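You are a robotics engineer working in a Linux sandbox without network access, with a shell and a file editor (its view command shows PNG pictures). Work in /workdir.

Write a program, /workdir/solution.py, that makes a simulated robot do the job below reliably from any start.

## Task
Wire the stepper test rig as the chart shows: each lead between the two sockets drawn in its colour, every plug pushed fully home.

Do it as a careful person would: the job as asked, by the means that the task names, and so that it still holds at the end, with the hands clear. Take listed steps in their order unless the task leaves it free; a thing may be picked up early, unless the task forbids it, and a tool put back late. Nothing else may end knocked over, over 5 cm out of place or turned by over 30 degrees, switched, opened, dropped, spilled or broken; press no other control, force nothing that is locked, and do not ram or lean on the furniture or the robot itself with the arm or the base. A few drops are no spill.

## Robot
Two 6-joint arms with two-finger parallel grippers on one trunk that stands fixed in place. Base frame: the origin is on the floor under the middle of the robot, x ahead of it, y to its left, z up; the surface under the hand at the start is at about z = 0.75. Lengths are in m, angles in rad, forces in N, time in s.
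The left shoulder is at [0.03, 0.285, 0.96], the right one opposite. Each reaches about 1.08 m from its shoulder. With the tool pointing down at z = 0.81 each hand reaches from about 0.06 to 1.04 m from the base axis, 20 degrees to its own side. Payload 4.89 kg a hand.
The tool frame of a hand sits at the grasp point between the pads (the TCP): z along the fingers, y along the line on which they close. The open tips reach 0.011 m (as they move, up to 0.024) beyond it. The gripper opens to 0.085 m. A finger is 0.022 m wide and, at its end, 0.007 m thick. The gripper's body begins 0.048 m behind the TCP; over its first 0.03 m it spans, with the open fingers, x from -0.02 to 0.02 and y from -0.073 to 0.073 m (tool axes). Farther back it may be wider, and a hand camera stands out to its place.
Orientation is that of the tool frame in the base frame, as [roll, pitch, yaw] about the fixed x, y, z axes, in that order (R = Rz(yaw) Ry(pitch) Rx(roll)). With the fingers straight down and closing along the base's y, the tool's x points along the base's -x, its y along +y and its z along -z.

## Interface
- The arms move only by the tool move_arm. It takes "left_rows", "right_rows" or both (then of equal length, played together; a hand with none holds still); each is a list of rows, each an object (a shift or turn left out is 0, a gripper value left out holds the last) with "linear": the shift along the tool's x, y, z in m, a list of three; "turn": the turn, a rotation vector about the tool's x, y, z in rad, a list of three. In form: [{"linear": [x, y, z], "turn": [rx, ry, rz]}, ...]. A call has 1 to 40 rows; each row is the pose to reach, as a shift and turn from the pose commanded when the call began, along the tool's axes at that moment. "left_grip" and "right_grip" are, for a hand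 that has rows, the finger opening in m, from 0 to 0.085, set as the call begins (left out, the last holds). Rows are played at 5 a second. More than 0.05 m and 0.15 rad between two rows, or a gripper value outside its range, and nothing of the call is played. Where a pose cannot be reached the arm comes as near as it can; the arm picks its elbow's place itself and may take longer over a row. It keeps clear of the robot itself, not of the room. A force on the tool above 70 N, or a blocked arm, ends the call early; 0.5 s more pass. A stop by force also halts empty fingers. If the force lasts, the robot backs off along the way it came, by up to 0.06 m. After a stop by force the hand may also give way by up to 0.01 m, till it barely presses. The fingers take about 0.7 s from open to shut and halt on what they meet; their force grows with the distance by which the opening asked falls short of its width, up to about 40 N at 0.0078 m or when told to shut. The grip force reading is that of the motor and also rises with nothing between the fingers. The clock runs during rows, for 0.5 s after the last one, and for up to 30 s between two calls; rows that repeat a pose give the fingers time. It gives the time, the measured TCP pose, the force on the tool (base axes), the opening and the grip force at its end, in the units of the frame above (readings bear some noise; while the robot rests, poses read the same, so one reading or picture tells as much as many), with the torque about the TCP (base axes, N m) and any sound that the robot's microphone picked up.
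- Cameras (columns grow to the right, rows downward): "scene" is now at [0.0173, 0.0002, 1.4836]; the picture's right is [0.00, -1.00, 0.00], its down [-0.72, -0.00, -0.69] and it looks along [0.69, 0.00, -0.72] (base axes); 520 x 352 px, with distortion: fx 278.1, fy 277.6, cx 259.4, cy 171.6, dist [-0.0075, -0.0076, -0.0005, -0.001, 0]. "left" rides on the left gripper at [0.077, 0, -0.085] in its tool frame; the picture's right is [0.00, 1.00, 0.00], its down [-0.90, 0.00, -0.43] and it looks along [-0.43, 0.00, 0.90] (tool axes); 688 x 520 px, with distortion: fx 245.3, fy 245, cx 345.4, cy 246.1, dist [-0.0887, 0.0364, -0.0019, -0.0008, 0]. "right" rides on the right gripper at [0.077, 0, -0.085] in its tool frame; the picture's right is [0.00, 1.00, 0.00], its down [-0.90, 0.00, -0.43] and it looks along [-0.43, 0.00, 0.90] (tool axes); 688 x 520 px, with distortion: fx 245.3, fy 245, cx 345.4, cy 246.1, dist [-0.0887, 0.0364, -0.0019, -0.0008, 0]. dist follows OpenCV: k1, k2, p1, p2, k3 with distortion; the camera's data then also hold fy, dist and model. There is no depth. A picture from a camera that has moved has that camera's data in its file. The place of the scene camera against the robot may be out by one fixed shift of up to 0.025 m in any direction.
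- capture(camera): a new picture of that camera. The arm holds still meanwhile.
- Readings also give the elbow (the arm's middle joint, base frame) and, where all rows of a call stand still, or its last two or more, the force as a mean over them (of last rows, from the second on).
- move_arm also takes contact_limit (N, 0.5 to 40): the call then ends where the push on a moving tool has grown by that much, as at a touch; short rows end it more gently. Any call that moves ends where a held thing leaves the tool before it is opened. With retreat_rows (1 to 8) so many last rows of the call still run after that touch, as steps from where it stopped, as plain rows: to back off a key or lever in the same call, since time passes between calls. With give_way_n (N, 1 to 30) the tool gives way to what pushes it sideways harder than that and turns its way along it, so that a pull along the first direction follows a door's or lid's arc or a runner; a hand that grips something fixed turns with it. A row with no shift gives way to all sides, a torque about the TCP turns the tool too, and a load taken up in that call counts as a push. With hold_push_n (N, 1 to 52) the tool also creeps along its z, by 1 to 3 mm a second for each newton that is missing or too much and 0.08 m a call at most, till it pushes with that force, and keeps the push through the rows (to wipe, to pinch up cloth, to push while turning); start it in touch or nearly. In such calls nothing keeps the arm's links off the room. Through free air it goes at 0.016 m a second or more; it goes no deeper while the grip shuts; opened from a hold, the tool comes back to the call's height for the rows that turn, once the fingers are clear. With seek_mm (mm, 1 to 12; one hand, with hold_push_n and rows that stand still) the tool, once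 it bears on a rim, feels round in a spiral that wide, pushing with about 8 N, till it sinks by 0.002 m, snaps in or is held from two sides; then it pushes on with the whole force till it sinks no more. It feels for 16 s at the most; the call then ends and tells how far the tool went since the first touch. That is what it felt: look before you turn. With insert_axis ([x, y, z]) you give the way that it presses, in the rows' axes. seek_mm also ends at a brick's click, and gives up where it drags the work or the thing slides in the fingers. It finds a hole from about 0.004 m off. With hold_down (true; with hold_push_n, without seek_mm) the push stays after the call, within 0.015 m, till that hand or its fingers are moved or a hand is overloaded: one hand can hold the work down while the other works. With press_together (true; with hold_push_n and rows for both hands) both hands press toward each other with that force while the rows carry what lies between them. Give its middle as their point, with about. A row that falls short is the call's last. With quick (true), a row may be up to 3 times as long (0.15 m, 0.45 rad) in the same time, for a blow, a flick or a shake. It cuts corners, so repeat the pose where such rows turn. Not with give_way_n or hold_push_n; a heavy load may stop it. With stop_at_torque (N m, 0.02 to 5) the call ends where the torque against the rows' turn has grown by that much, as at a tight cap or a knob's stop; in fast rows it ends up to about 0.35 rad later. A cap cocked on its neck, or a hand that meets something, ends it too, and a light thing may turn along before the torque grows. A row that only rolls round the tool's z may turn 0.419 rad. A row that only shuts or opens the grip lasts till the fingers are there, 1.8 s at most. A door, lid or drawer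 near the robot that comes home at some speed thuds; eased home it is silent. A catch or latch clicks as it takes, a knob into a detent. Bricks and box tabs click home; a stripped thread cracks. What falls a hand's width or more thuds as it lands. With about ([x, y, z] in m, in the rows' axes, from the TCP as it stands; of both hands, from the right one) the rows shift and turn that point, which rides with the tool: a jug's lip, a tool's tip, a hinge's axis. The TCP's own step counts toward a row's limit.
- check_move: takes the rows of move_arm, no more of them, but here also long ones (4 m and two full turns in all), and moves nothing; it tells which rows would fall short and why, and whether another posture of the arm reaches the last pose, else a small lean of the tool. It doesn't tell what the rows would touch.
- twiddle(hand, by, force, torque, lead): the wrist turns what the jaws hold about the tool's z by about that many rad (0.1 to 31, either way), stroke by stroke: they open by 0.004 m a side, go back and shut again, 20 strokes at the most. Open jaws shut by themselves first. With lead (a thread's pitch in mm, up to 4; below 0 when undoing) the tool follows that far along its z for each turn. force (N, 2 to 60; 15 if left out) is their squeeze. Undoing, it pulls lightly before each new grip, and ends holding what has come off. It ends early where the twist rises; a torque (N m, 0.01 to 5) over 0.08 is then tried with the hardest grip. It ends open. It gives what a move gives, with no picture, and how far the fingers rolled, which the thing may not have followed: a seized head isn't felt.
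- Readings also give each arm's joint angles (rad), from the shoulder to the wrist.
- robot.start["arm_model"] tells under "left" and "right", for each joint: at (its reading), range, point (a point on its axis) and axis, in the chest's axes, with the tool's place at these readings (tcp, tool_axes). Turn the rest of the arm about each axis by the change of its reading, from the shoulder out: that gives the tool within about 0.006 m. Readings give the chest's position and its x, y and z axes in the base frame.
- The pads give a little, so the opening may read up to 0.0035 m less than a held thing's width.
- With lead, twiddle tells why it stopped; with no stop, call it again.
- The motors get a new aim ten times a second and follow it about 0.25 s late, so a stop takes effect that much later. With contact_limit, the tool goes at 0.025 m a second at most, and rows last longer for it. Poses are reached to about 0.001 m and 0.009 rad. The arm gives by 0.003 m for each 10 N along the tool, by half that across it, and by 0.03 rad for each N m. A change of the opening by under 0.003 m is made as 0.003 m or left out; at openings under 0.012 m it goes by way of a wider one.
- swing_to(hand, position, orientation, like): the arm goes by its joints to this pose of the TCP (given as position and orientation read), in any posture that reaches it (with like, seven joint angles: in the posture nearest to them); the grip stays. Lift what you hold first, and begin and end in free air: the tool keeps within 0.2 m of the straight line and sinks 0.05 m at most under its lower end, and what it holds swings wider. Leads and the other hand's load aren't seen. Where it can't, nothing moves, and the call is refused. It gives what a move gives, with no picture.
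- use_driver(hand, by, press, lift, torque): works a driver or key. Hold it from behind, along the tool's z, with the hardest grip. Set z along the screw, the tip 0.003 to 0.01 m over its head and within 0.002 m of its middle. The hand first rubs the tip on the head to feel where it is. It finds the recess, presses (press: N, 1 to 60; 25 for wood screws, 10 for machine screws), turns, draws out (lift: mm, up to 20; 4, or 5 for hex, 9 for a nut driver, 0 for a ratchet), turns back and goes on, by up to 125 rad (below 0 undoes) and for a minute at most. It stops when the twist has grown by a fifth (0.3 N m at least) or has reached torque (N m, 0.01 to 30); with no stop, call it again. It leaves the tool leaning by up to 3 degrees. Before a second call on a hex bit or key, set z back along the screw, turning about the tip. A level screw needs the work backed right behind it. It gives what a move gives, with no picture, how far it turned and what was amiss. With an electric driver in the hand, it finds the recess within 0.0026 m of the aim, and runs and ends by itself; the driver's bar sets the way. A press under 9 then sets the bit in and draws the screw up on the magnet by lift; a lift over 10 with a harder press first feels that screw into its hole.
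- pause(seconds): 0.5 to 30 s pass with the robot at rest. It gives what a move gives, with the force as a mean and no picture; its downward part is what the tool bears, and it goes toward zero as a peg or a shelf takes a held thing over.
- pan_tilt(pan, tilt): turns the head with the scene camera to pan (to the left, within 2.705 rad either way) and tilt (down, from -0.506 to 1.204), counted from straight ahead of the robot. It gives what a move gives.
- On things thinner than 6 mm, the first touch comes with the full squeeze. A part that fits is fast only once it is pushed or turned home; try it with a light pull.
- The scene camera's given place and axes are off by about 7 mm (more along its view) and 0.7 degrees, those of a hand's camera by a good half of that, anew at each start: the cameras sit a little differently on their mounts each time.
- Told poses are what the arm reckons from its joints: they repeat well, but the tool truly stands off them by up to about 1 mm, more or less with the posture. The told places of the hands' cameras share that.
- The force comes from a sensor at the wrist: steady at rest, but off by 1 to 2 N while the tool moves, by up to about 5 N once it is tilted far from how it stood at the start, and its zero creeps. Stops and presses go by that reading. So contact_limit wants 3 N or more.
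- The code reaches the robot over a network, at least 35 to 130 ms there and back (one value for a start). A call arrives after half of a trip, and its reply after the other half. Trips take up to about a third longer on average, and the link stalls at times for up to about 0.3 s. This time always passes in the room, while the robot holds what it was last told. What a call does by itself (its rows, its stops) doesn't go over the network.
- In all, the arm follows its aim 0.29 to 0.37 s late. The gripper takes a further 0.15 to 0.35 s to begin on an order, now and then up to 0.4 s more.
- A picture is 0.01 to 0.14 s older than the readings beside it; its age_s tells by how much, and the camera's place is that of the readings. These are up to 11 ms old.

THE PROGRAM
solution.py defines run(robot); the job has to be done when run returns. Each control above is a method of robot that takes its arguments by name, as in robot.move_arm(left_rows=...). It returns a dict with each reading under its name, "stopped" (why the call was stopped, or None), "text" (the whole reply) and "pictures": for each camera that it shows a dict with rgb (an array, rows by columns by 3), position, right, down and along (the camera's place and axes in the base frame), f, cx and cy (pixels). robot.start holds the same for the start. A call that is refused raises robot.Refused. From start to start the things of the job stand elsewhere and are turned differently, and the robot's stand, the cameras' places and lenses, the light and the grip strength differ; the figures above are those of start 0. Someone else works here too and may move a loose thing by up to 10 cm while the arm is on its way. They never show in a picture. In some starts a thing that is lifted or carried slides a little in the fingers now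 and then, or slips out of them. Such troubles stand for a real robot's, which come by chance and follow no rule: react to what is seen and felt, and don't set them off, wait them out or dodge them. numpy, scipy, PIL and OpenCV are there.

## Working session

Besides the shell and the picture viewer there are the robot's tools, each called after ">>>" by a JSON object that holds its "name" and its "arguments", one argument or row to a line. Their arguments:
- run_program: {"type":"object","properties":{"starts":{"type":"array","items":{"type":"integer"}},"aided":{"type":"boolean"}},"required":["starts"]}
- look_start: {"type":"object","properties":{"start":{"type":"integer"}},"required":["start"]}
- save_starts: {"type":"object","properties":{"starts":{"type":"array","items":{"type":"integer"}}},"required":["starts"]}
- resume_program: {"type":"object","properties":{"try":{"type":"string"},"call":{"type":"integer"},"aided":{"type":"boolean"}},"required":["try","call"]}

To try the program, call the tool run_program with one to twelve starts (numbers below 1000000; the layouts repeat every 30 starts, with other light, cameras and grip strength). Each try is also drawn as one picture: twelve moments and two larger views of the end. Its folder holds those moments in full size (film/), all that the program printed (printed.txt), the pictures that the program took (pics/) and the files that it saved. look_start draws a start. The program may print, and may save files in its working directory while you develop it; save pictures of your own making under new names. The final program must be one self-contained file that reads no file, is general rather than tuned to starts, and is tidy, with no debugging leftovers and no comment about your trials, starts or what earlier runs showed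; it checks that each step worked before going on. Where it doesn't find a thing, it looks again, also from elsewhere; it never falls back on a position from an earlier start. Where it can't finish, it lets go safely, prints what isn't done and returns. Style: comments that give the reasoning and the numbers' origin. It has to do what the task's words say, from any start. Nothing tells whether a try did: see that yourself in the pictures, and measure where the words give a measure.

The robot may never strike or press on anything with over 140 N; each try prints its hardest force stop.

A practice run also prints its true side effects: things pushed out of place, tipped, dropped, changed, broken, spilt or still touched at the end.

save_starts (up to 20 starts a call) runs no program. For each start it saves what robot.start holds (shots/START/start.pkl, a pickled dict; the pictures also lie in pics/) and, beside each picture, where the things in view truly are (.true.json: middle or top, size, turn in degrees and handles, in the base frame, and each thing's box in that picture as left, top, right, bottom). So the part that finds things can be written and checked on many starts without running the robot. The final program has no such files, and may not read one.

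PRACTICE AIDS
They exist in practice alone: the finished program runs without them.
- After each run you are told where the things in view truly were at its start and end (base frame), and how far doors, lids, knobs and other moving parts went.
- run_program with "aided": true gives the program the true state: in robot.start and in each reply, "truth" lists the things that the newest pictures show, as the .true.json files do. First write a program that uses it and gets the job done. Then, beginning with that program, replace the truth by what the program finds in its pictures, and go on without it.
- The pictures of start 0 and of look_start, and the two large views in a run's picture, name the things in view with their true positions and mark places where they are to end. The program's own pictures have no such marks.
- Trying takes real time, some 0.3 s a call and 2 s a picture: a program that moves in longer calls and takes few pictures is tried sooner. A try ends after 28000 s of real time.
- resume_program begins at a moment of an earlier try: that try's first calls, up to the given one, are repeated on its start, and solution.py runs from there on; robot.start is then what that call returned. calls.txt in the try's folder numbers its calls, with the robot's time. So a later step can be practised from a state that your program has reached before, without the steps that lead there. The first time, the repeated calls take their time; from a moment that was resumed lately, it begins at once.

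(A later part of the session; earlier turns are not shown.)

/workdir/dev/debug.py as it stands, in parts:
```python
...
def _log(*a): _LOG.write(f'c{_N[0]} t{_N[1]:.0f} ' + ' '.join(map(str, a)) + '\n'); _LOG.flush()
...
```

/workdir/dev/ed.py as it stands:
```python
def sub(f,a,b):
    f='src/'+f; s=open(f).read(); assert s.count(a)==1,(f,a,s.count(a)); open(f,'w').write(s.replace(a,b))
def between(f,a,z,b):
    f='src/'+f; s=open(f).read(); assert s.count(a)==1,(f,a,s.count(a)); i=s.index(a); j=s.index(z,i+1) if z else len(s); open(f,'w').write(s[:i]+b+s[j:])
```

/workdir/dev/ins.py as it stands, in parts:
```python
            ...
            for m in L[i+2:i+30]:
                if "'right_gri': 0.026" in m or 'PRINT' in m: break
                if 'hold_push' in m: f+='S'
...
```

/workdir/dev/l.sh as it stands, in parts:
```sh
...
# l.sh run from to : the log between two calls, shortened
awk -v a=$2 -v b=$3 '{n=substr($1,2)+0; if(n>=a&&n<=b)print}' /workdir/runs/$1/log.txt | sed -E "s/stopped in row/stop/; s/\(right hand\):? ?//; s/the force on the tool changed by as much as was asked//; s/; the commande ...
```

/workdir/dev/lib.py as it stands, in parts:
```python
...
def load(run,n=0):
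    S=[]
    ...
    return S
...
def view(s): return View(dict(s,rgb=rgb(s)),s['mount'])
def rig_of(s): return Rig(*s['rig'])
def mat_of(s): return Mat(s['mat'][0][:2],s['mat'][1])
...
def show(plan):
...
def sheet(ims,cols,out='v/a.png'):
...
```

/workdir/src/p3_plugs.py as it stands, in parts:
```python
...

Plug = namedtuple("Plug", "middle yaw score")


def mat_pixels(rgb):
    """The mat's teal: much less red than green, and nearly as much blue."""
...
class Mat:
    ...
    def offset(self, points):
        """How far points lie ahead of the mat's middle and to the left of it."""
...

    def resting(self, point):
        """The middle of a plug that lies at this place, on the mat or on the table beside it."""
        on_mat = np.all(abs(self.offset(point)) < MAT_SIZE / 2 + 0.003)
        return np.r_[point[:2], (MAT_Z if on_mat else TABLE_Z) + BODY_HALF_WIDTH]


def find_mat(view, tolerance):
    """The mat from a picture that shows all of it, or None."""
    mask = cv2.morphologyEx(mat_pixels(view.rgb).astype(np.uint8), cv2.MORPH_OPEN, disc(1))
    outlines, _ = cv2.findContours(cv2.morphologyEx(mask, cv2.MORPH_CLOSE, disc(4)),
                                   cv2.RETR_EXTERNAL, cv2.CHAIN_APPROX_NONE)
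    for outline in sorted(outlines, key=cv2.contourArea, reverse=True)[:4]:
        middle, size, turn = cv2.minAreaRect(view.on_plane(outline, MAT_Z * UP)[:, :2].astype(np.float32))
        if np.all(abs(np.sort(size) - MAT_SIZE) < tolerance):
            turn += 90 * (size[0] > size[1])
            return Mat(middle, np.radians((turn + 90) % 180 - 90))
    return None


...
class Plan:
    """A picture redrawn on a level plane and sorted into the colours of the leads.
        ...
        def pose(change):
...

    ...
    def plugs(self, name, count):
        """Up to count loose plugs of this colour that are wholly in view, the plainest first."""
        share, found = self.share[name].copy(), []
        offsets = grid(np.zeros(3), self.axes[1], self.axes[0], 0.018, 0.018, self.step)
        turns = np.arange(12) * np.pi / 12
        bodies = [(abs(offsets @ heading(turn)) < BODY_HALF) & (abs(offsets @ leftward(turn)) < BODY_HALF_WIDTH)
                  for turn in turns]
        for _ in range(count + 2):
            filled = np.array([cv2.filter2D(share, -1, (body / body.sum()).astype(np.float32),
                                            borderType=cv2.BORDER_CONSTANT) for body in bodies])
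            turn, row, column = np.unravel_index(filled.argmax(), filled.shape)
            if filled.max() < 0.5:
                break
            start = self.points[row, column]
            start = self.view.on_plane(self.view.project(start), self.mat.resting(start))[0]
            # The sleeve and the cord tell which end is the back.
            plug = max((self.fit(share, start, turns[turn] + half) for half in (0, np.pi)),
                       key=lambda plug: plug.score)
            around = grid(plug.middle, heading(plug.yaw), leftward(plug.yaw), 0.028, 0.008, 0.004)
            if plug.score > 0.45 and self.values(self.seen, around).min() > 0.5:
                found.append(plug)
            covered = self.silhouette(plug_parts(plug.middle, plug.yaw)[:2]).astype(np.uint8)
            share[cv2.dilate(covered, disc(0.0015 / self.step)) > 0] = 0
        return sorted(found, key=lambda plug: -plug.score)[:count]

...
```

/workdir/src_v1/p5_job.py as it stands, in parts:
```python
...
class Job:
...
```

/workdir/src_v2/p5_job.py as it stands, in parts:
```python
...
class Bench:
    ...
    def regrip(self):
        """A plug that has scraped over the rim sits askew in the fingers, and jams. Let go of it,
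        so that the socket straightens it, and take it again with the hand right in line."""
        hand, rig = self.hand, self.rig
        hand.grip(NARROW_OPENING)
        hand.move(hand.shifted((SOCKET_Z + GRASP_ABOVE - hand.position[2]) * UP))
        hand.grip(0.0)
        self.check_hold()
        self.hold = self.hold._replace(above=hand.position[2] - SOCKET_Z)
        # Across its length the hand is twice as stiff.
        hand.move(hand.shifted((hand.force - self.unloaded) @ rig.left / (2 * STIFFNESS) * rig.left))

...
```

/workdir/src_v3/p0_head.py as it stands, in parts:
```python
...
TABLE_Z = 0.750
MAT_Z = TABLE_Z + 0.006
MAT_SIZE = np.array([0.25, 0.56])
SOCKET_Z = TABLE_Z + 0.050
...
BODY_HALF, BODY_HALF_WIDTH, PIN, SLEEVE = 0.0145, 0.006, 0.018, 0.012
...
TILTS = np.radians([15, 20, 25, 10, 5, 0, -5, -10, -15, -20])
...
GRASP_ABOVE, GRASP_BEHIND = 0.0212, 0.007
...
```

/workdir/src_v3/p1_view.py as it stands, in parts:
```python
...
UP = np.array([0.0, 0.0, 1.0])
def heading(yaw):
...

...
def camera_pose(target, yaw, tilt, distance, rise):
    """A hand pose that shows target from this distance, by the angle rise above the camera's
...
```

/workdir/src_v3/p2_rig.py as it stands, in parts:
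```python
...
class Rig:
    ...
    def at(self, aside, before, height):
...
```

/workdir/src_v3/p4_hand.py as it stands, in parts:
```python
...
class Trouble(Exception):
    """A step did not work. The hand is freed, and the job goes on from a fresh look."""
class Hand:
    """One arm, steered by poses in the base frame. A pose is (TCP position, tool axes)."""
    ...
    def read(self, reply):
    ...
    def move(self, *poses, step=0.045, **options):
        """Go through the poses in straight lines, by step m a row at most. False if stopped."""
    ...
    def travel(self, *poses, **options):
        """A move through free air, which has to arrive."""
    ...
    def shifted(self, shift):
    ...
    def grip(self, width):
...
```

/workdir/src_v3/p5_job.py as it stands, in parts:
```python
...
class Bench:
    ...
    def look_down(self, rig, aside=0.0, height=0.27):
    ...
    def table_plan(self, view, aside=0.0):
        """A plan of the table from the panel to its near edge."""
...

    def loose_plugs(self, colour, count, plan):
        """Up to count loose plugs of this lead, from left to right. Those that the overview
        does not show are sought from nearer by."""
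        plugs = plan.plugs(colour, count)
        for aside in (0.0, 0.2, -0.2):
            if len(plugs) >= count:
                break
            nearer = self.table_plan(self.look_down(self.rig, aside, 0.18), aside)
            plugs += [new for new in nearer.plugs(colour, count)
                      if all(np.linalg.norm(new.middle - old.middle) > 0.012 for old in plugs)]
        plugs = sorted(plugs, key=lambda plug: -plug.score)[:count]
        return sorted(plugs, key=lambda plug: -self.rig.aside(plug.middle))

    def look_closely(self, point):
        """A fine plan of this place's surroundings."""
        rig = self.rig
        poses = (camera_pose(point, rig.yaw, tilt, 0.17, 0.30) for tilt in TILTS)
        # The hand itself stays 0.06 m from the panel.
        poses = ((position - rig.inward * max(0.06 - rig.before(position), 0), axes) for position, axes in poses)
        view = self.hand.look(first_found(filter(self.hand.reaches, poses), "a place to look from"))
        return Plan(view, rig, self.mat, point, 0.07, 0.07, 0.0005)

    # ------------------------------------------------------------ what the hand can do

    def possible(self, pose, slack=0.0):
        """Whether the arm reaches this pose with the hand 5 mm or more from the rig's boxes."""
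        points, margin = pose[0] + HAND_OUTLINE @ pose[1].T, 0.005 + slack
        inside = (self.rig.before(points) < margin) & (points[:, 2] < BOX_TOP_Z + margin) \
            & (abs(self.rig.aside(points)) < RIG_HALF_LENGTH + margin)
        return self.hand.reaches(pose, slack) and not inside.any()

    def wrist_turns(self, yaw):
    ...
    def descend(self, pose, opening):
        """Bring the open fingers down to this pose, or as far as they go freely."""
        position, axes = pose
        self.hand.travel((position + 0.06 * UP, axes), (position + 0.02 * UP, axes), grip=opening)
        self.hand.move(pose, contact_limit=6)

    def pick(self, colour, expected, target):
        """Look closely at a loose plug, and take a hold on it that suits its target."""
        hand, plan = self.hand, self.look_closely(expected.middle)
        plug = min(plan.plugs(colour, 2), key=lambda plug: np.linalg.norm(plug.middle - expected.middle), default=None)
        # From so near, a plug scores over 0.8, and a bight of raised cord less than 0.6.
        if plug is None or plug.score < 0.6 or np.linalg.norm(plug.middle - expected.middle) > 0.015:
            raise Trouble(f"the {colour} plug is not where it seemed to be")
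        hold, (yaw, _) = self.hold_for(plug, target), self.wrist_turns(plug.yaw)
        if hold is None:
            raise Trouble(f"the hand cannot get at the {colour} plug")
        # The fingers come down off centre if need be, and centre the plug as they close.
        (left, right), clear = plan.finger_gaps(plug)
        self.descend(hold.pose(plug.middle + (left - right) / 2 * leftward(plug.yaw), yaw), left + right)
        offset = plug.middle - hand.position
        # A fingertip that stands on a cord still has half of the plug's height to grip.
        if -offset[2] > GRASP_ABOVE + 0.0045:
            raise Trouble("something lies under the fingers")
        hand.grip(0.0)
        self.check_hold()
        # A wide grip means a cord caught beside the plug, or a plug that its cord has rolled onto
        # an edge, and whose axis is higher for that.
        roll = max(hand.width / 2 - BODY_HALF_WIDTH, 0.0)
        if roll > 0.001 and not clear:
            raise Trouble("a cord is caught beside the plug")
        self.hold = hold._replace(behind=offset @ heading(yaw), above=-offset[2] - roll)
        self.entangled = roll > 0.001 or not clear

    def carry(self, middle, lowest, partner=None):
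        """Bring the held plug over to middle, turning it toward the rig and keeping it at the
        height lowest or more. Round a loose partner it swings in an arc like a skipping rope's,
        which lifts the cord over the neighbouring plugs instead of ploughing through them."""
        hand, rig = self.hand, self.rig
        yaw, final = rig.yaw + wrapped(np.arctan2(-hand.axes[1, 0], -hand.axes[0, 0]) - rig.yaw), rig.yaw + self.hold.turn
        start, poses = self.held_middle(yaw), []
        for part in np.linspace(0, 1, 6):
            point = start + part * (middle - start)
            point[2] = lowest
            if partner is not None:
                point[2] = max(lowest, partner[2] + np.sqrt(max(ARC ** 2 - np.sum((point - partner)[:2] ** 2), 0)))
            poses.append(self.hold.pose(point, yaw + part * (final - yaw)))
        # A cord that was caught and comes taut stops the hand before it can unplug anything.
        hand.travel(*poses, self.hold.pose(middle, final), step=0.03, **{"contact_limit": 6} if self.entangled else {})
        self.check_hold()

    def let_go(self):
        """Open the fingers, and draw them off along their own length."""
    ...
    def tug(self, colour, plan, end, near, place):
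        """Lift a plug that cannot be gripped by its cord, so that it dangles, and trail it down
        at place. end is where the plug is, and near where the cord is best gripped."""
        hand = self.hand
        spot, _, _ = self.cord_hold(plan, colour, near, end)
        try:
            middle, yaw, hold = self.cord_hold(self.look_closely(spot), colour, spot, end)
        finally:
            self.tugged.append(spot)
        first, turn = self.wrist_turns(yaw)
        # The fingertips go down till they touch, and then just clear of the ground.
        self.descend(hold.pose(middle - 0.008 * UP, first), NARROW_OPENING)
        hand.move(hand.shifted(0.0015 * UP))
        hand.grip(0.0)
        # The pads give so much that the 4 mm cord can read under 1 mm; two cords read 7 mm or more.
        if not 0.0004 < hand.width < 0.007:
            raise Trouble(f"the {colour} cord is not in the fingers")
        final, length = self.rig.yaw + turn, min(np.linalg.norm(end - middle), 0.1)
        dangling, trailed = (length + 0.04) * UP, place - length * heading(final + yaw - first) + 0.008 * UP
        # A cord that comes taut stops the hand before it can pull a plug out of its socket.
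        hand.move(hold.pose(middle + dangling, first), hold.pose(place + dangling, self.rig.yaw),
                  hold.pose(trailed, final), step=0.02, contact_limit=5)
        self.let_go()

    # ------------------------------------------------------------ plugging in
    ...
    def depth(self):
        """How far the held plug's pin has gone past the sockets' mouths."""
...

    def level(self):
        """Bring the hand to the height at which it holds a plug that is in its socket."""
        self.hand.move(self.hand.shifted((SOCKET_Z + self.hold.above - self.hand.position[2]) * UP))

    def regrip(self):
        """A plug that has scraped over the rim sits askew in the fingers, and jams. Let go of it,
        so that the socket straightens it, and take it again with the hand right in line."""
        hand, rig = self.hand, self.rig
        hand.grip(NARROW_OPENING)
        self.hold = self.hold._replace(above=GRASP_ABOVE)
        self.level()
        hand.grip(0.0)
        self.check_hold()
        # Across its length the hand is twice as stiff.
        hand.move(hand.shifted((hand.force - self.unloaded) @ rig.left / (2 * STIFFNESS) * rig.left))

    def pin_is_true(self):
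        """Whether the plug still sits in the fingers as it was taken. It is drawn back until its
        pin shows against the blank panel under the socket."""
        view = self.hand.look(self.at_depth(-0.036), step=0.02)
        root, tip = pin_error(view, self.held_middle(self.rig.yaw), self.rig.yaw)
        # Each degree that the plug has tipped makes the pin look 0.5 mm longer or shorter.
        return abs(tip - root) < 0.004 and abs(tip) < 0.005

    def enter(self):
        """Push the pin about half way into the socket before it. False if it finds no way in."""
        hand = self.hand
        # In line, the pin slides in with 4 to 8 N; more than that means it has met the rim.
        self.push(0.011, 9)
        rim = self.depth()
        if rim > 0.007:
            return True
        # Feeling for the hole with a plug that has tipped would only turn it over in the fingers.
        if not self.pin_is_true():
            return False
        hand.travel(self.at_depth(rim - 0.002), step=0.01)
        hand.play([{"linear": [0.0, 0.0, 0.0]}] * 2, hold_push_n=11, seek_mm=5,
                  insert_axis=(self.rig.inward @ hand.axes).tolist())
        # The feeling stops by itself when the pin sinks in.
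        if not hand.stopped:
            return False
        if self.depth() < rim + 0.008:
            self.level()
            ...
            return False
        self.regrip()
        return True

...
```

```bash
cd /workdir; cat dev/m.py dev/z.py; python3 dev/z.py 4 018_start89:102:-200:110:110 018_start89:107:-200:110:110 018_start89:111:-200:110:110 018_start89:118:-200:110:110 018_start89:123:-200:110:110 018_start89:134:-200:110:110 018_start89:143:-200:110:110 018_start89:153:-200:110:110
```

```text
exec(open('dev/lib.py').read())
# usage: m.py cols width run:idx,idx run:idx ...
ims=[]
for a in sys.argv[3:]:
    r,idx=a.split(':'); S=load(r)
    ims+=[crop(S[i],f"{r[9:]}#{i} c{S[i]['call']}",int(sys.argv[2])) for i in eval('['+idx+']')]
sheet(ims,int(sys.argv[1]))
exec(open('dev/lib.py').read())
# z.py cols run:idx:u:d[:half] ... : rectified crops round a place (rig at top)
ims=[]
for a in sys.argv[2:]:
    r,i,u,d,*h=a.split(':'); s=load(r)[int(i)]; rig=rig_of(s); v=view(s); h=float(h[0])/1000 if h else 0.1
    im=v.sample(v.rgb,grid(rig.at(float(u)/1000,float(d)/1000,0.762),-rig.inward,-rig.left,h,h,h/200))[:,:,::-1]
    im=np.clip(im*min(2.2,215/np.percentile(im,99)),0,255).astype(np.uint8).copy(); cv2.putText(im,r[9:]+'#'+i,(4,394),0,0.55,(0,255,255),2); ims.append(im)
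sheet(ims,int(sys.argv[1]))
```

View /workdir/v/a.png

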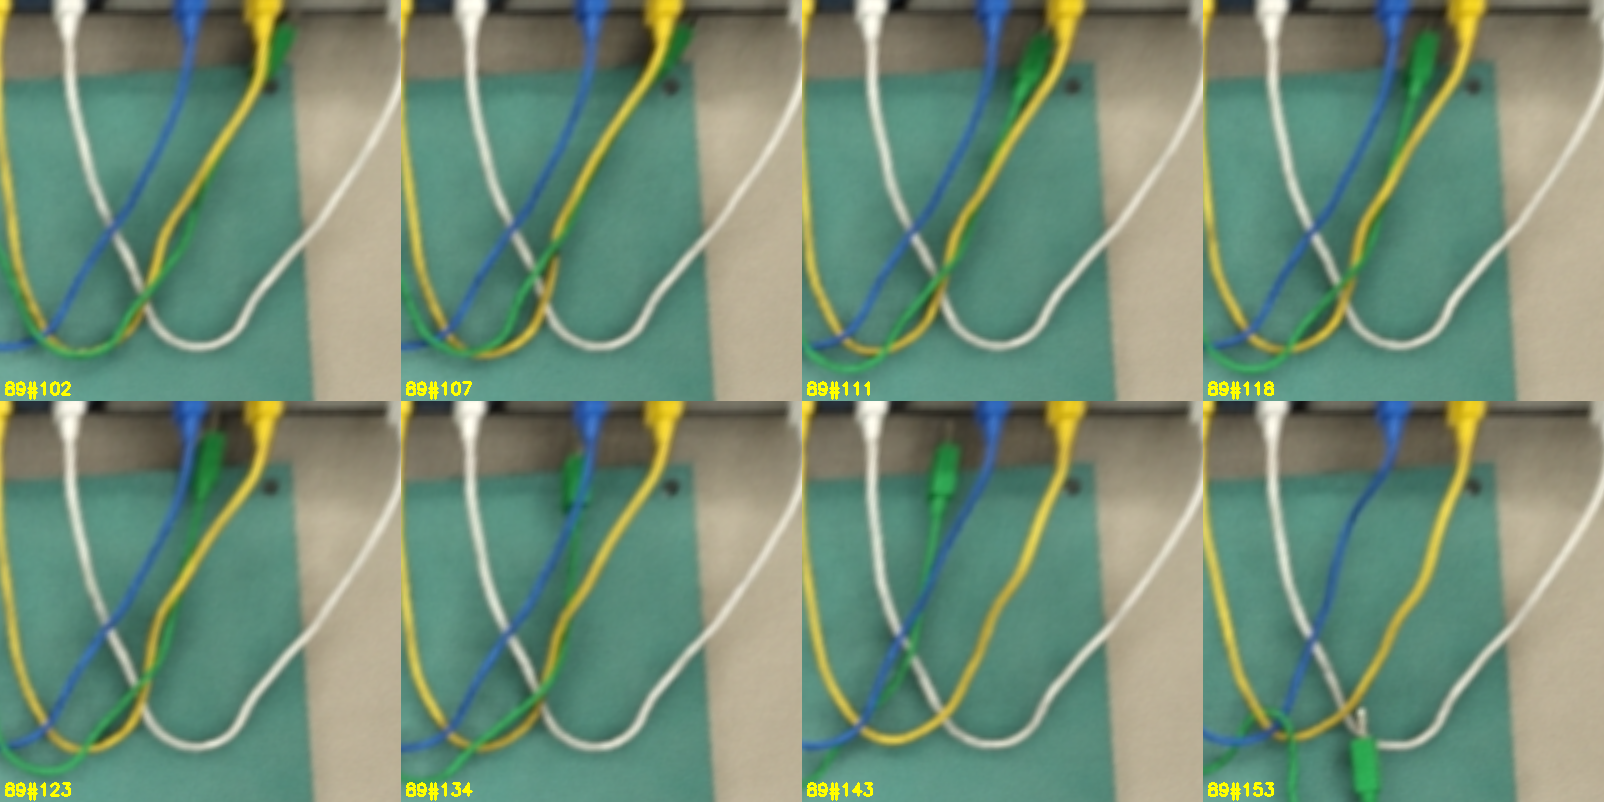

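```bash
cd /workdir; for r in "586 593" "625 633" "642 650" "682 690" "711 719" "745 753" "758 790"; do set -- $r; awk -v a=$1 -v b=$2 '{c=substr($1,2)+0} c>=a&&c<=b' runs/018_start89/log.txt | grep -v "pic\|loose_\|next_move" | sed 's/ t[0-9]* */ /; s/right_gri/g/; s/contact_l/cl/; s/stopped in row/stop/; s/(right hand)//' | cut -c1-135; echo; done | head -90
```

```text
c586 TUG (green,Plan,[u-247 d31 z762],[u-247 d31 z762],[u-247 d198 z762])
c587 . move 3  u-202.3 d72.9 z856.7 F [ 0.7 -0.1 -0.5] w26.0 g0 
c589 . move 6 {'g': 0.019} u-223.6 d57.4 z803.3 F [-1.5 -0.7 21.6] w18.9 g0 
c590 . move 1 {'cl': 6} u-224.3 d58.3 z804.3 F [-1.8  0.9 10.7] w18.9 g0 stop 1 : the force on the tool changed by as much as was asked
c591 . move 1  u-223.9 d58.2 z805.3 F [-0.5  0.1  9.5] w18.9 g0 
c592 . move 1 {'g': 0.0} u-223.1 d58.9 z801.5 F [ 0.4  0.7 -0.7] w0.0 g23 
c592 PRINT While wiring the green lead: the green cord is not in the fingers.
c593 . move 1 {'g': 0.026} u-224.4 d60.5 z801.6 F [-4.5 -3.2  0.3] w25.1 g0 

c625 TUG (green,Plan,[u-214 d40 z762],[u-214 d40 z762],[u-244 d198 z762])
c626 . move 3  u-205.1 d60.2 z857.3 F [ 0.2 -0.1 -0.5] w26.0 g0 
c628 . move 5 {'g': 0.019} u-197.5 d72.9 z794.7 F [0.6 0.1 0.2] w18.9 g0 
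c629 . move 1 {'cl': 6} u-198.8 d72.4 z780.1 F [0.  0.5 0.5] w18.9 g0 stop 1 : the force on the tool changed by as much as was asked; t
c630 . move 1  u-198.8 d72.5 z781.2 F [0.3 0.5 0. ] w18.9 g0 
c631 . move 1 {'g': 0.0} u-198.8 d72.5 z781.2 F [-0.2  0.2 -0.6] w2.8 g29 
c632 . move 15 {'cl': 5} u-198.9 d71.6 z798.1 F [ 2.  -0.4 -2.9] w2.8 g29 stop 2 : the force on the tool changed by as much as was aske
c633 . move 1 {'g': 0.026} u-199.0 d73.0 z798.8 F [ 0.3 -0.2 -0.9] w25.7 g0 

c642 TUG (green,Plan,[u-209 d40 z762],[u-209 d40 z762],[u-249 d198 z762])
c643 . move 3  u-196.8 d60.2 z856.1 F [ 0.  -0.2 -0.8] w25.7 g0 
c645 . move 5 {'g': 0.019} u-191.4 d79.2 z795.0 F [ 0.   0.5 -0.6] w18.3 g0 
c646 . move 1 {'cl': 6} u-191.7 d79.5 z779.9 F [0.4 0.4 0. ] w18.3 g0 stop 1 : the force on the tool changed by as much as was asked; t
c647 . move 1  u-191.3 d79.7 z781.0 F [ 0.3  0.4 -0.4] w18.3 g0 
c648 . move 1 {'g': 0.0} u-191.4 d79.7 z780.9 F [ 0.6  0.2 -0.6] w2.5 g29 
c649 . move 17 {'cl': 5} u-192.2 d78.3 z802.6 F [ 2.6 -0.8 -3.1] w2.5 g29 stop 2 : the force on the tool changed by as much as was aske
c650 . move 1 {'g': 0.026} u-191.2 d79.5 z802.9 F [-0.1  0.  -0.1] w26.4 g0 

c682 TUG (green,Plan,[u-204 d38 z762],[u-204 d38 z762],[u-244 d198 z762])
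c683 . move 2  u-179.0 d102.2 z857.0 F [0.2 0.6 0. ] w25.7 g0 
c685 . move 4 {'g': 0.019} u-170.6 d122.4 z794.4 F [ 1.1  0.7 -0.7] w18.3 g0 
c686 . move 1 {'cl': 6} u-170.9 d123.2 z779.7 F [0.3 0.1 0.2] w18.3 g0 stop 1 : the force on the tool changed by as much as was asked; 
c687 . move 1  u-170.8 d123.2 z781.0 F [ 0.2  0.4 -0.3] w18.3 g0 
c688 . move 1 {'g': 0.0} u-170.7 d123.1 z781.0 F [ 0.4  0.  -0.4] w3.1 g29 
c689 . move 21 {'cl': 5} u-171.0 d121.3 z830.3 F [ 2.  -0.8 -2. ] w3.1 g29 stop 4 : the force on the tool changed by as much as was ask
c690 . move 1 {'g': 0.026} u-170.3 d123.0 z830.7 F [ 0.4  0.2 -0.4] w26.0 g0 

c711 TUG (green,Plan,[u-183 d42 z762],[u-183 d42 z762],[u-163 d213 z762])
c712 . move 3  u-183.9 d60.0 z855.6 F [ 0.8  0.1 -0.1] w26.0 g0 
c714 . move 5 {'g': 0.019} u-181.8 d83.1 z795.3 F [-0.2  0.2  0.4] w19.2 g0 
c715 . move 1 {'cl': 6} u-181.8 d82.8 z780.0 F [0.3 0.2 1. ] w19.2 g0 stop 1 : the force on the tool changed by as much as was asked; t
c716 . move 1  u-181.8 d82.9 z781.2 F [0.6 0.2 0.1] w19.2 g0 
c717 . move 1 {'g': 0.0} u-181.8 d82.9 z781.3 F [0.6 0.2 0. ] w2.5 g28 
c718 . move 17 {'cl': 5} u-182.1 d82.5 z860.0 F [ 0.3 -0.1 -1.9] w2.5 g29 stop 6 : the force on the tool changed by as much as was aske
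c719 . move 1 {'g': 0.026} u-182.4 d82.6 z859.2 F [ 0.3  0.2 -1.3] w26.4 g0 

c745 TUG (green,Plan,[u-157 d39 z762],[u-157 d39 z762],[u-167 d213 z762])
c746 . move 3  u-154.1 d60.2 z855.7 F [ 0.4 -0.2  0. ] w26.0 g0 
c748 . move 4 {'g': 0.019} u-154.7 d63.0 z795.5 F [-0.1  0.6  1.3] w18.9 g0 
c749 . move 1 {'cl': 6} u-154.9 d64.6 z783.0 F [ 0.7 -0.2  2.9] w18.9 g0 stop 1 : the force on the tool changed by as much as was asked
c750 . move 1  u-154.7 d63.7 z784.3 F [0.2 0.3 0. ] w18.9 g0 
c751 . move 1 {'g': 0.0} u-154.7 d63.8 z784.5 F [ 0.1 -0.1 -0.5] w3.1 g29 
c752 . move 16 {'cl': 5} u-167.8 d237.2 z791.1 F [ 0.7  0.5 -0.1] w3.1 g29 
c753 . move 1 {'g': 0.026} u-167.8 d237.4 z791.1 F [ 0.8  0.  -0.3] w26.0 g0 

c759 . move 2 {'g': 0.020999999999999998} u-175.7 d207.0 z802.7 F [ 1.1  0.  -0.7] w21.1 g0 
c760 . move 1 {'cl': 6} u-176.4 d207.3 z783.6 F [ 0.8 -0.2 -0.6] w21.1 g0 
c761 . move 1 {'g': 0.0} u-176.5 d207.3 z783.6 F [ 0.5 -0.1 -0.7] w16.7 g29 
c761 PRINT While wiring the green lead: a cord is caught beside the plug.
c762 . move 1 {'g': 0.026} u-176.5 d207.3 z783.6 F [ 0.5 -0.2 -0.6] w25.7 g0 
c763 . move 3  u-178.2 d225.0 z850.7 F [ 1.6  0.  -1.1] w25.7 g0 
c764 . move 6 {'g': 0.026} u-0.8 d135.2 z1026.6 F [ 0.6  0.1 -0.1] w25.7 g0 
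c766 . move 6  u-176.3 d171.3 z855.4 F [ 0.1  0.4 -0.5] w25.7 g0 
c768 . move 2 {'g': 0.020999999999999998} u-174.0 d206.9 z802.8 F [ 0.7  0.2 -0.7] w20.8 g0 
c769 . move 1 {'cl': 6} u-174.7 d206.4 z783.0 F [ 0.8 -0.4 -0.6] w20.8 g0 
c770 . move 1 {'g': 0.0} u-174.8 d206.6 z783.2 F [ 0.5  0.  -0.1] w16.7 g29 
c770 PRINT While wiring the green lead: a cord is caught beside the plug.
c771 . move 1 {'g': 0.026} u-174.8 d206.6 z783.2 F [ 0.8  0.1 -0.6] w25.7 g0 
c772 . move 3  u-176.7 d224.0 z851.1 F [ 1.2  0.1 -1. ] w25.7 g0 
c773 . move 6 {'g': 0.026} u1.1 d136.0 z1025.6 F [ 0.2  0.2 -1.1] w25.7 g0 
c774 TUG (green,Plan,[u-176 d199 z762],[u-179 d232 z762],[u-166 d213 z762])
c775 . move 6  u-176.1 d201.7 z854.7 F [ 1.6 -0.2 -0.6] w25.7 g0 
c777 . move 4 {'g': 0.019} u-177.0 d230.7 z795.2 F [ 0.5  0.6 -0.6] w18.9 g0 
c778 . move 1 {'cl': 6} u-176.1 d230.5 z779.8 F [1.4 0.2 0.4] w18.9 g0 stop 1 : the force on the tool changed by as much as was asked; 
c779 . move 1  u-176.0 d230.8 z780.8 F [ 0.9  0.3 -0.8] w18.9 g0 
c780 . move 1 {'g': 0.0} u-176.0 d230.8 z780.9 F [ 1.1  0.6 -0.9] w1.9 g28 
c781 . move 11 {'cl': 5} u-165.9 d244.5 z791.9 F [ 0.5  0.2 -0.5] w2.5 g28 
c782 . move 1 {'g': 0.026} u-165.8 d244.6 z792.0 F [ 0.3  0.  -0.4] w26.4 g0 
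c783 . move 3  u-166.1 d244.6 z861.7 F [ 0.5  0.6 -1.1] w26.4 g0 
c784 . move 6 {'g': 0.026} u0.6 d135.6 z1025.7 F [ 0.3 -0.1 -0.4] w26.4 g0 
c786 . move 6  u-181.4 d190.1 z855.6 F [ 0.9  0.2 -1. ] w26.4 g0 
c788 . move 4 {'g': 0.026} u-179.9 d224.5 z803.3 F [ 0.6  0.2 -0.6] w26.4 g0 
c789 . move 1 {'cl': 6} u-180.0 d224.0 z782.3 F [ 0.9 -0.1 -0.5] w26.0 g0 
c790 . move 1 {'g': 0.0} u-180.2 d224.1 z782.3 F [ 0.8  0.  -0.3] w16.7 g29 
c790 PLUG_IN (12,None)
```

```bash
cd /workdir; cat > /tmp/e.py <<'E'
exec(open('dev/ed.py').read())
sub('p5_job.py','''        # Each degree that the plug has tipped makes the pin look 0.5 mm longer or shorter.
        return abs(tip - root) < 0.004 and abs(tip) < 0.005
''','''        # The cord's weight tips a plug nose up, and each degree makes its pin look 0.5 mm longer.
        return tip - root < 0.0025 and abs(root) < 0.006
''')
between('p5_job.py','''        # The feeling stops by itself''','''        self.regrip()
        return True''','''        # The feeling stops when the pin sinks in. The socket bears the plug only once 8 mm of the
        # pin are in it, and if the hand has gone farther than the pin is long, the plug has given way.
        if not (hand.stopped and rim + 0.008 < self.depth() < PIN):
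            return False
''')
between('p5_job.py','''    def level(self):''','''    def regrip''','')
sub('p5_job.py','''        self.level()
        hand.grip(0.0)''','''        hand.move(hand.shifted((SOCKET_Z + GRASP_ABOVE - hand.position[2]) * UP))
        hand.grip(0.0)''')
sub('p5_job.py','''        self.hand.travel((position + 0.06 * UP, axes), (position + 0.02 * UP, axes), grip=opening)
''','''        # Down to 0.05 m above it, the fingertips are clear even of a plugged lead's cord.
        self.hand.travel((position + 0.07 * UP, axes), (position + 0.05 * UP, axes), grip=opening)
''')
between('p5_job.py','''        # A wide grip means''','''    def carry''','''        if 0.013 < hand.width < 0.016:
            raise Trouble("a cord is caught beside the plug")
        # Wider still is a plug that its cord has rolled onto an edge; its axis is higher for that.
        rolled = max(hand.width / 2 - BODY_HALF_WIDTH, 0.0)
        self.hold, self.entangled = hold._replace(behind=offset @ heading(yaw), above=-offset[2] - rolled), not clear

''')
sub('p5_job.py','''        hand.move(hold.pose(middle + dangling, first), hold.pose(place + dangling, self.rig.yaw),
                  hold.pose(trailed, final), step=0.02, contact_limit=5)
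        self.let_go()
''','''        gently = {"step": 0.02, "contact_limit": 5}
        if not hand.move(hold.pose(middle + dangling, first), hold.pose(place + dangling, self.rig.yaw),
                         hold.pose(trailed, final), **gently):
            # Most likely another lead lies over this one, so it is drawn out from under that.
            hand.move(hand.shifted((trailed[2] + hold.above - hand.position[2]) * UP), **gently)
            hand.move(hold.pose(trailed, final), **gently)
        self.let_go()
''')
between('p5_job.py','''    def loose_plugs(''','''    def look_closely(''','''    def loose_plugs(self, colour, count, plan):
        """Up to count loose plugs of this lead, from left to right. Those that the overview
        does not show are sought from nearer by, and doubtful ones are looked at closely."""
        plugs, tried = [], []
        for aside in (None, 0.0, 0.2, -0.2):
            if aside is not None:
                plan = self.table_plan(self.look_down(self.rig, aside, 0.18), aside)
            for plug in plan.plugs(colour, count + 1):
                if len(plugs) < count and all(np.linalg.norm(plug.middle - old.middle) > 0.012 for old in tried):
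                    tried.append(plug)
                    plugs += filter(None, [plug if plug.score > SURE else self.close_up(colour, plug)[0]])
            if len(plugs) == count:
                break
        return sorted(plugs, key=lambda plug: -self.rig.aside(plug.middle))

''')
sub('p5_job.py','''    # ------------------------------------------------------------ what the hand can do
''','''    def close_up(self, colour, expected):
        """This plug as a close look shows it, or None if that shows none there; and the fine plan."""
        plan = self.look_closely(expected.middle)
        plugs = [plug for plug in plan.plugs(colour, 2)
                 if plug.score > SURE and np.linalg.norm(plug.middle - expected.middle) < 0.015]
        return min(plugs, key=lambda plug: np.linalg.norm(plug.middle - expected.middle), default=None), plan

    # ------------------------------------------------------------ what the hand can do
''')
between('p5_job.py','''        hand, plan = self.hand, self.look_closely(expected.middle)''','''            raise Trouble(f"the {colour} plug is not where''','''        hand, (plug, plan) = self.hand, self.close_up(colour, expected)
        if plug is None:
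''')
sub('p3_plugs.py','''Plug = namedtuple("Plug", "middle yaw score")
''','''Plug = namedtuple("Plug", "middle yaw score")
# From near by a plug scores over 0.8, while a bight of raised cord stays under this.
SURE = 0.6
''')
E
python3 /tmp/e.py; cat runs/018_*/log.txt runs/013_*/log.txt | grep "loose_plugs" | grep -o "deg,[01]\.[0-9]*" | cut -c5- | sort | awk '{b=int($1*20)/20; h[b]++} END{for(k in h) print k,h[k]}' | sort | tr '\n' ';'; awk '{c=substr($1,2)+0} c>=172&&c<=190' runs/018_start83/log.txt | grep -v "  \. " | cut -c1-170;  awk '{c=substr($1,2)+0} c>=394&&c<=412' runs/018_start76/log.txt | cut -c1-170 | grep -v "loose_"
```

```text
0.45 9;0.5 2;0.55 3;0.6 21;0.65 37;0.7 91;0.75 149;0.8 124;0.85 448;0.9 140;c177 t266   pic 37
c177 t266 loose_plugs (black) -> (Plug([u34 d324 z756],-102deg,0.61))
c177 t266 next_move (black) -> (black,Plug([u34 d324 z756],-102deg,0.61),5,[u286 d15 z799])
c179 t269   pic 38
c179 t269 PRINT While wiring the black lead: the black plug is not where it seemed to be.
c183 t273   pic 39
c183 t273 loose_plugs (black) -> (Plug([u189 d227 z762],-62deg,0.61))
c183 t273 next_move (black) -> (black,Plug([u189 d227 z762],-62deg,0.61),5,[u286 d15 z799])
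c185 t276   pic 40
c188 t281 pick tilt 15 [ 6.8 20.7  0. ]
c188 t281 PLUG_IN (5,None)
c394 t591   . move 1 {'right_gri': 0.026} u60.8 d261.7 z784.2 F [ 0.  -0.4  0.2] w26.0 g0 
c395 t592   . move 3  u60.3 d280.0 z851.7 F [ 0.  -0.1 -0.2] w26.0 g0 
c396 t594   . move 6 {'right_gri': 0.026} u1.4 d135.3 z1027.2 F [ 0.  -1.1  0. ] w26.0 g0 
c397 t594   pic 74
c397 t594 next_move (orange) -> (orange,Plug([u-159 d237 z762],-10deg,0.86),[u-8 d255 z762],[u62 d254 z762])
c398 t598   . move 6  u-159.7 d208.1 z856.4 F [ 0.2 -0.2  0. ] w26.0 g0 
c399 t598   pic 75
c400 t600   . move 2 {'right_gri': 0.020999999999999998} u-156.4 d245.2 z803.3 F [ 0.2  0.  -0.1] w20.7 g0 
c401 t601   . move 1 {'contact_l': 6} u-155.9 d244.6 z789.5 F [-0.1 -0.3 -0.2] w20.7 g0 stopped in row 1 (right hand): the force on the tool changed by as much as was ask
c401 t601 PRINT While wiring the orange lead: something lies under the fingers.
c402 t602   . move 1 {'right_gri': 0.026} u-155.8 d244.7 z789.8 F [ 0.1 -0.2 -0.4] w26.0 g0 
c403 t604   . move 3  u-153.9 d263.2 z857.8 F [-0.5 -0.3 -0.1] w26.0 g0 
c404 t606   . move 6 {'right_gri': 0.026} u0.6 d134.6 z1025.8 F [ 0.7 -0.5 -0.7] w26.0 g0 
c405 t606   pic 76
c405 t606 next_move (orange) -> (orange,Plug([u-159 d237 z762],-10deg,0.87),[u-8 d255 z762],[u62 d254 z762])
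c406 t610   . move 6  u-160.0 d208.3 z856.2 F [ 0.  -0.3  0.6] w26.0 g0 
c407 t610   pic 77
c408 t611   . move 2 {'right_gri': 0.020999999999999998} u-155.5 d244.6 z802.6 F [-0.1 -0.1 -0.4] w20.7 g0 
c409 t613   . move 1 {'contact_l': 6} u-156.0 d245.0 z784.0 F [-0.5 -0.4  0.1] w20.7 g0 
c410 t614   . move 1 {'right_gri': 0.0} u-156.1 d245.0 z784.3 F [-0.2 -0.3  0.6] w12.1 g31 
c410 t614 pick tilt 15 [ 7.1 22.   0. ]
c410 t614 LAY_DOWN ([u-8 d255 z762])
c411 t623   . move 7 {'contact_l': 6} u-7.8 d261.8 z795.1 F [-0.1 -0.6 -0.1] w12.1 g31 
c412 t624   . move 1 {'contact_l': 6} u-7.7 d262.8 z784.2 F [ 0.2 -0.7 -0.1] w12.1 g31 
```

```bash
cd /workdir; cat > /tmp/e.py <<'E'
exec(open('dev/ed.py').read())
sub('p5_job.py','''        """A fine plan of this place's surroundings."""
        rig = self.rig
        poses = (camera_pose(point, rig.yaw, tilt, 0.17, 0.30) for tilt in TILTS)
''','''        """A fine plan of this place's surroundings, seen from as near as the arm gets."""
        rig = self.rig
        poses = (camera_pose(point + part * (self.mat.middle - point), rig.yaw, tilt, 0.17, 0.30)
                 for part in (0.0, 0.2, 0.4, 0.6) for tilt in TILTS)
''')
E
python3 /tmp/e.py; cat > dev/t25.py <<'E'
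exec(open('dev/lib.py').read())
ims=[]
for a in sys.argv[1:]:
    r,i=a.split(':'); s=load(r,int(i)+1)[-1]; rig=rig_of(s)
    ims.append(show(Plan(view(s),rig,mat_of(s),rig.at(0,0.19,MAT_Z),0.19,0.40,0.001)))
sheet(ims,1)
E
python3 dev/t25.py 018_start83:37
```

```text
(no output)
```

View /workdir/v/a.png

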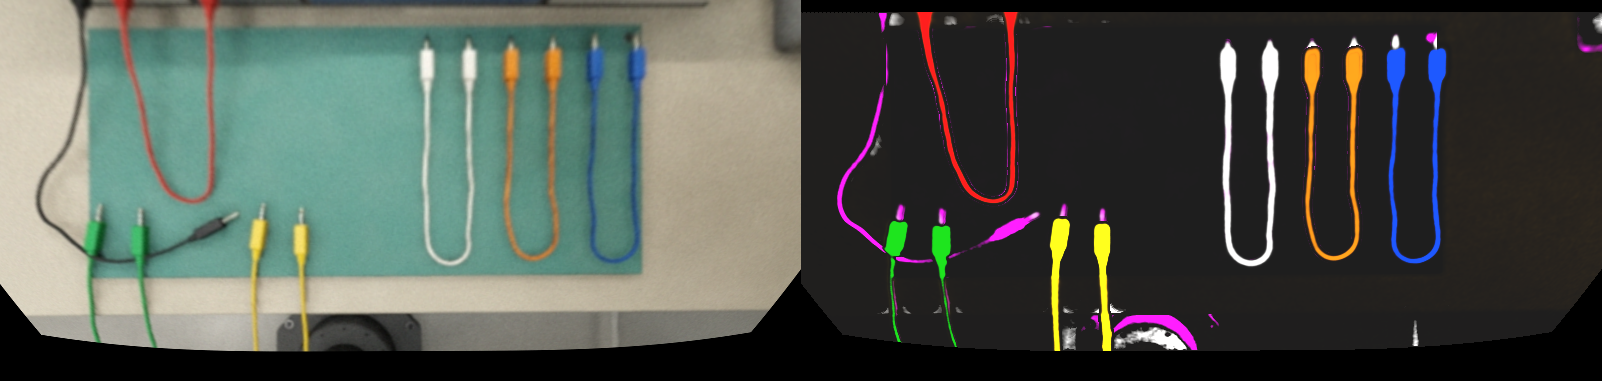

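```bash
cd /workdir; cat > /tmp/e.py <<'E'
exec(open('dev/ed.py').read())
between('p3_plugs.py','''    def resting(self, point):''','''

def find_mat''','''    def bears(self, point):
        return np.all(abs(self.offset(point)) < MAT_SIZE / 2 + 0.003)

    def resting(self, point):
        """The middle of a plug that lies at this place, on the mat or on the table beside it."""
        return np.r_[point[:2], (MAT_Z if self.bears(point) else TABLE_Z) + BODY_HALF_WIDTH]
''')
sub('p3_plugs.py','''        return sorted(found, key=lambda plug: -plug.score)[:count]''','''        # Off the mat there are other dark and light things, such as the robot's own base.
        return sorted(found, key=lambda plug: (not self.mat.bears(plug.middle), -plug.score))[:count]''')
sub('p5_job.py','''                    plugs += filter(None, [plug if plug.score > SURE else self.close_up(colour, plug)[0]])
''','''                    if (plug.score > SURE and self.mat.bears(plug.middle)) or self.close_up(colour, plug)[0]:
                        plugs.append(plug)
''')
E
python3 /tmp/e.py
cat > dev/x_drop.py <<'E'
import random as _rd
_RNG = [None]; _DROPS = [0]
_travel = Hand.travel; _carry = Job.carry
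def _c(self, middle, lowest, partner=None):
    if _RNG[0] is None: _RNG[0] = _rd.Random(int(abs(self.rig.middle[0]) * 1e6))
    R = _RNG[0]
    if R.random() < 0.10 and _DROPS[0] < 4:
        _DROPS[0] += 1
        def t(hand, *poses, **options):
            Hand.travel = _travel
            n = R.randrange(1, len(poses))
            _travel(hand, *poses[:n], **options); _log('DROP', n, len(poses))
            hand.grip(0.022); hand.grip(0.0)
            raise Trouble('dropped')
        Hand.travel = t
    return _carry(self, middle, lowest, partner)
Job.carry = _c
MAXP = 40
E
dev/build.sh dev/x_drop.py
```

```text
1346 final.py
```

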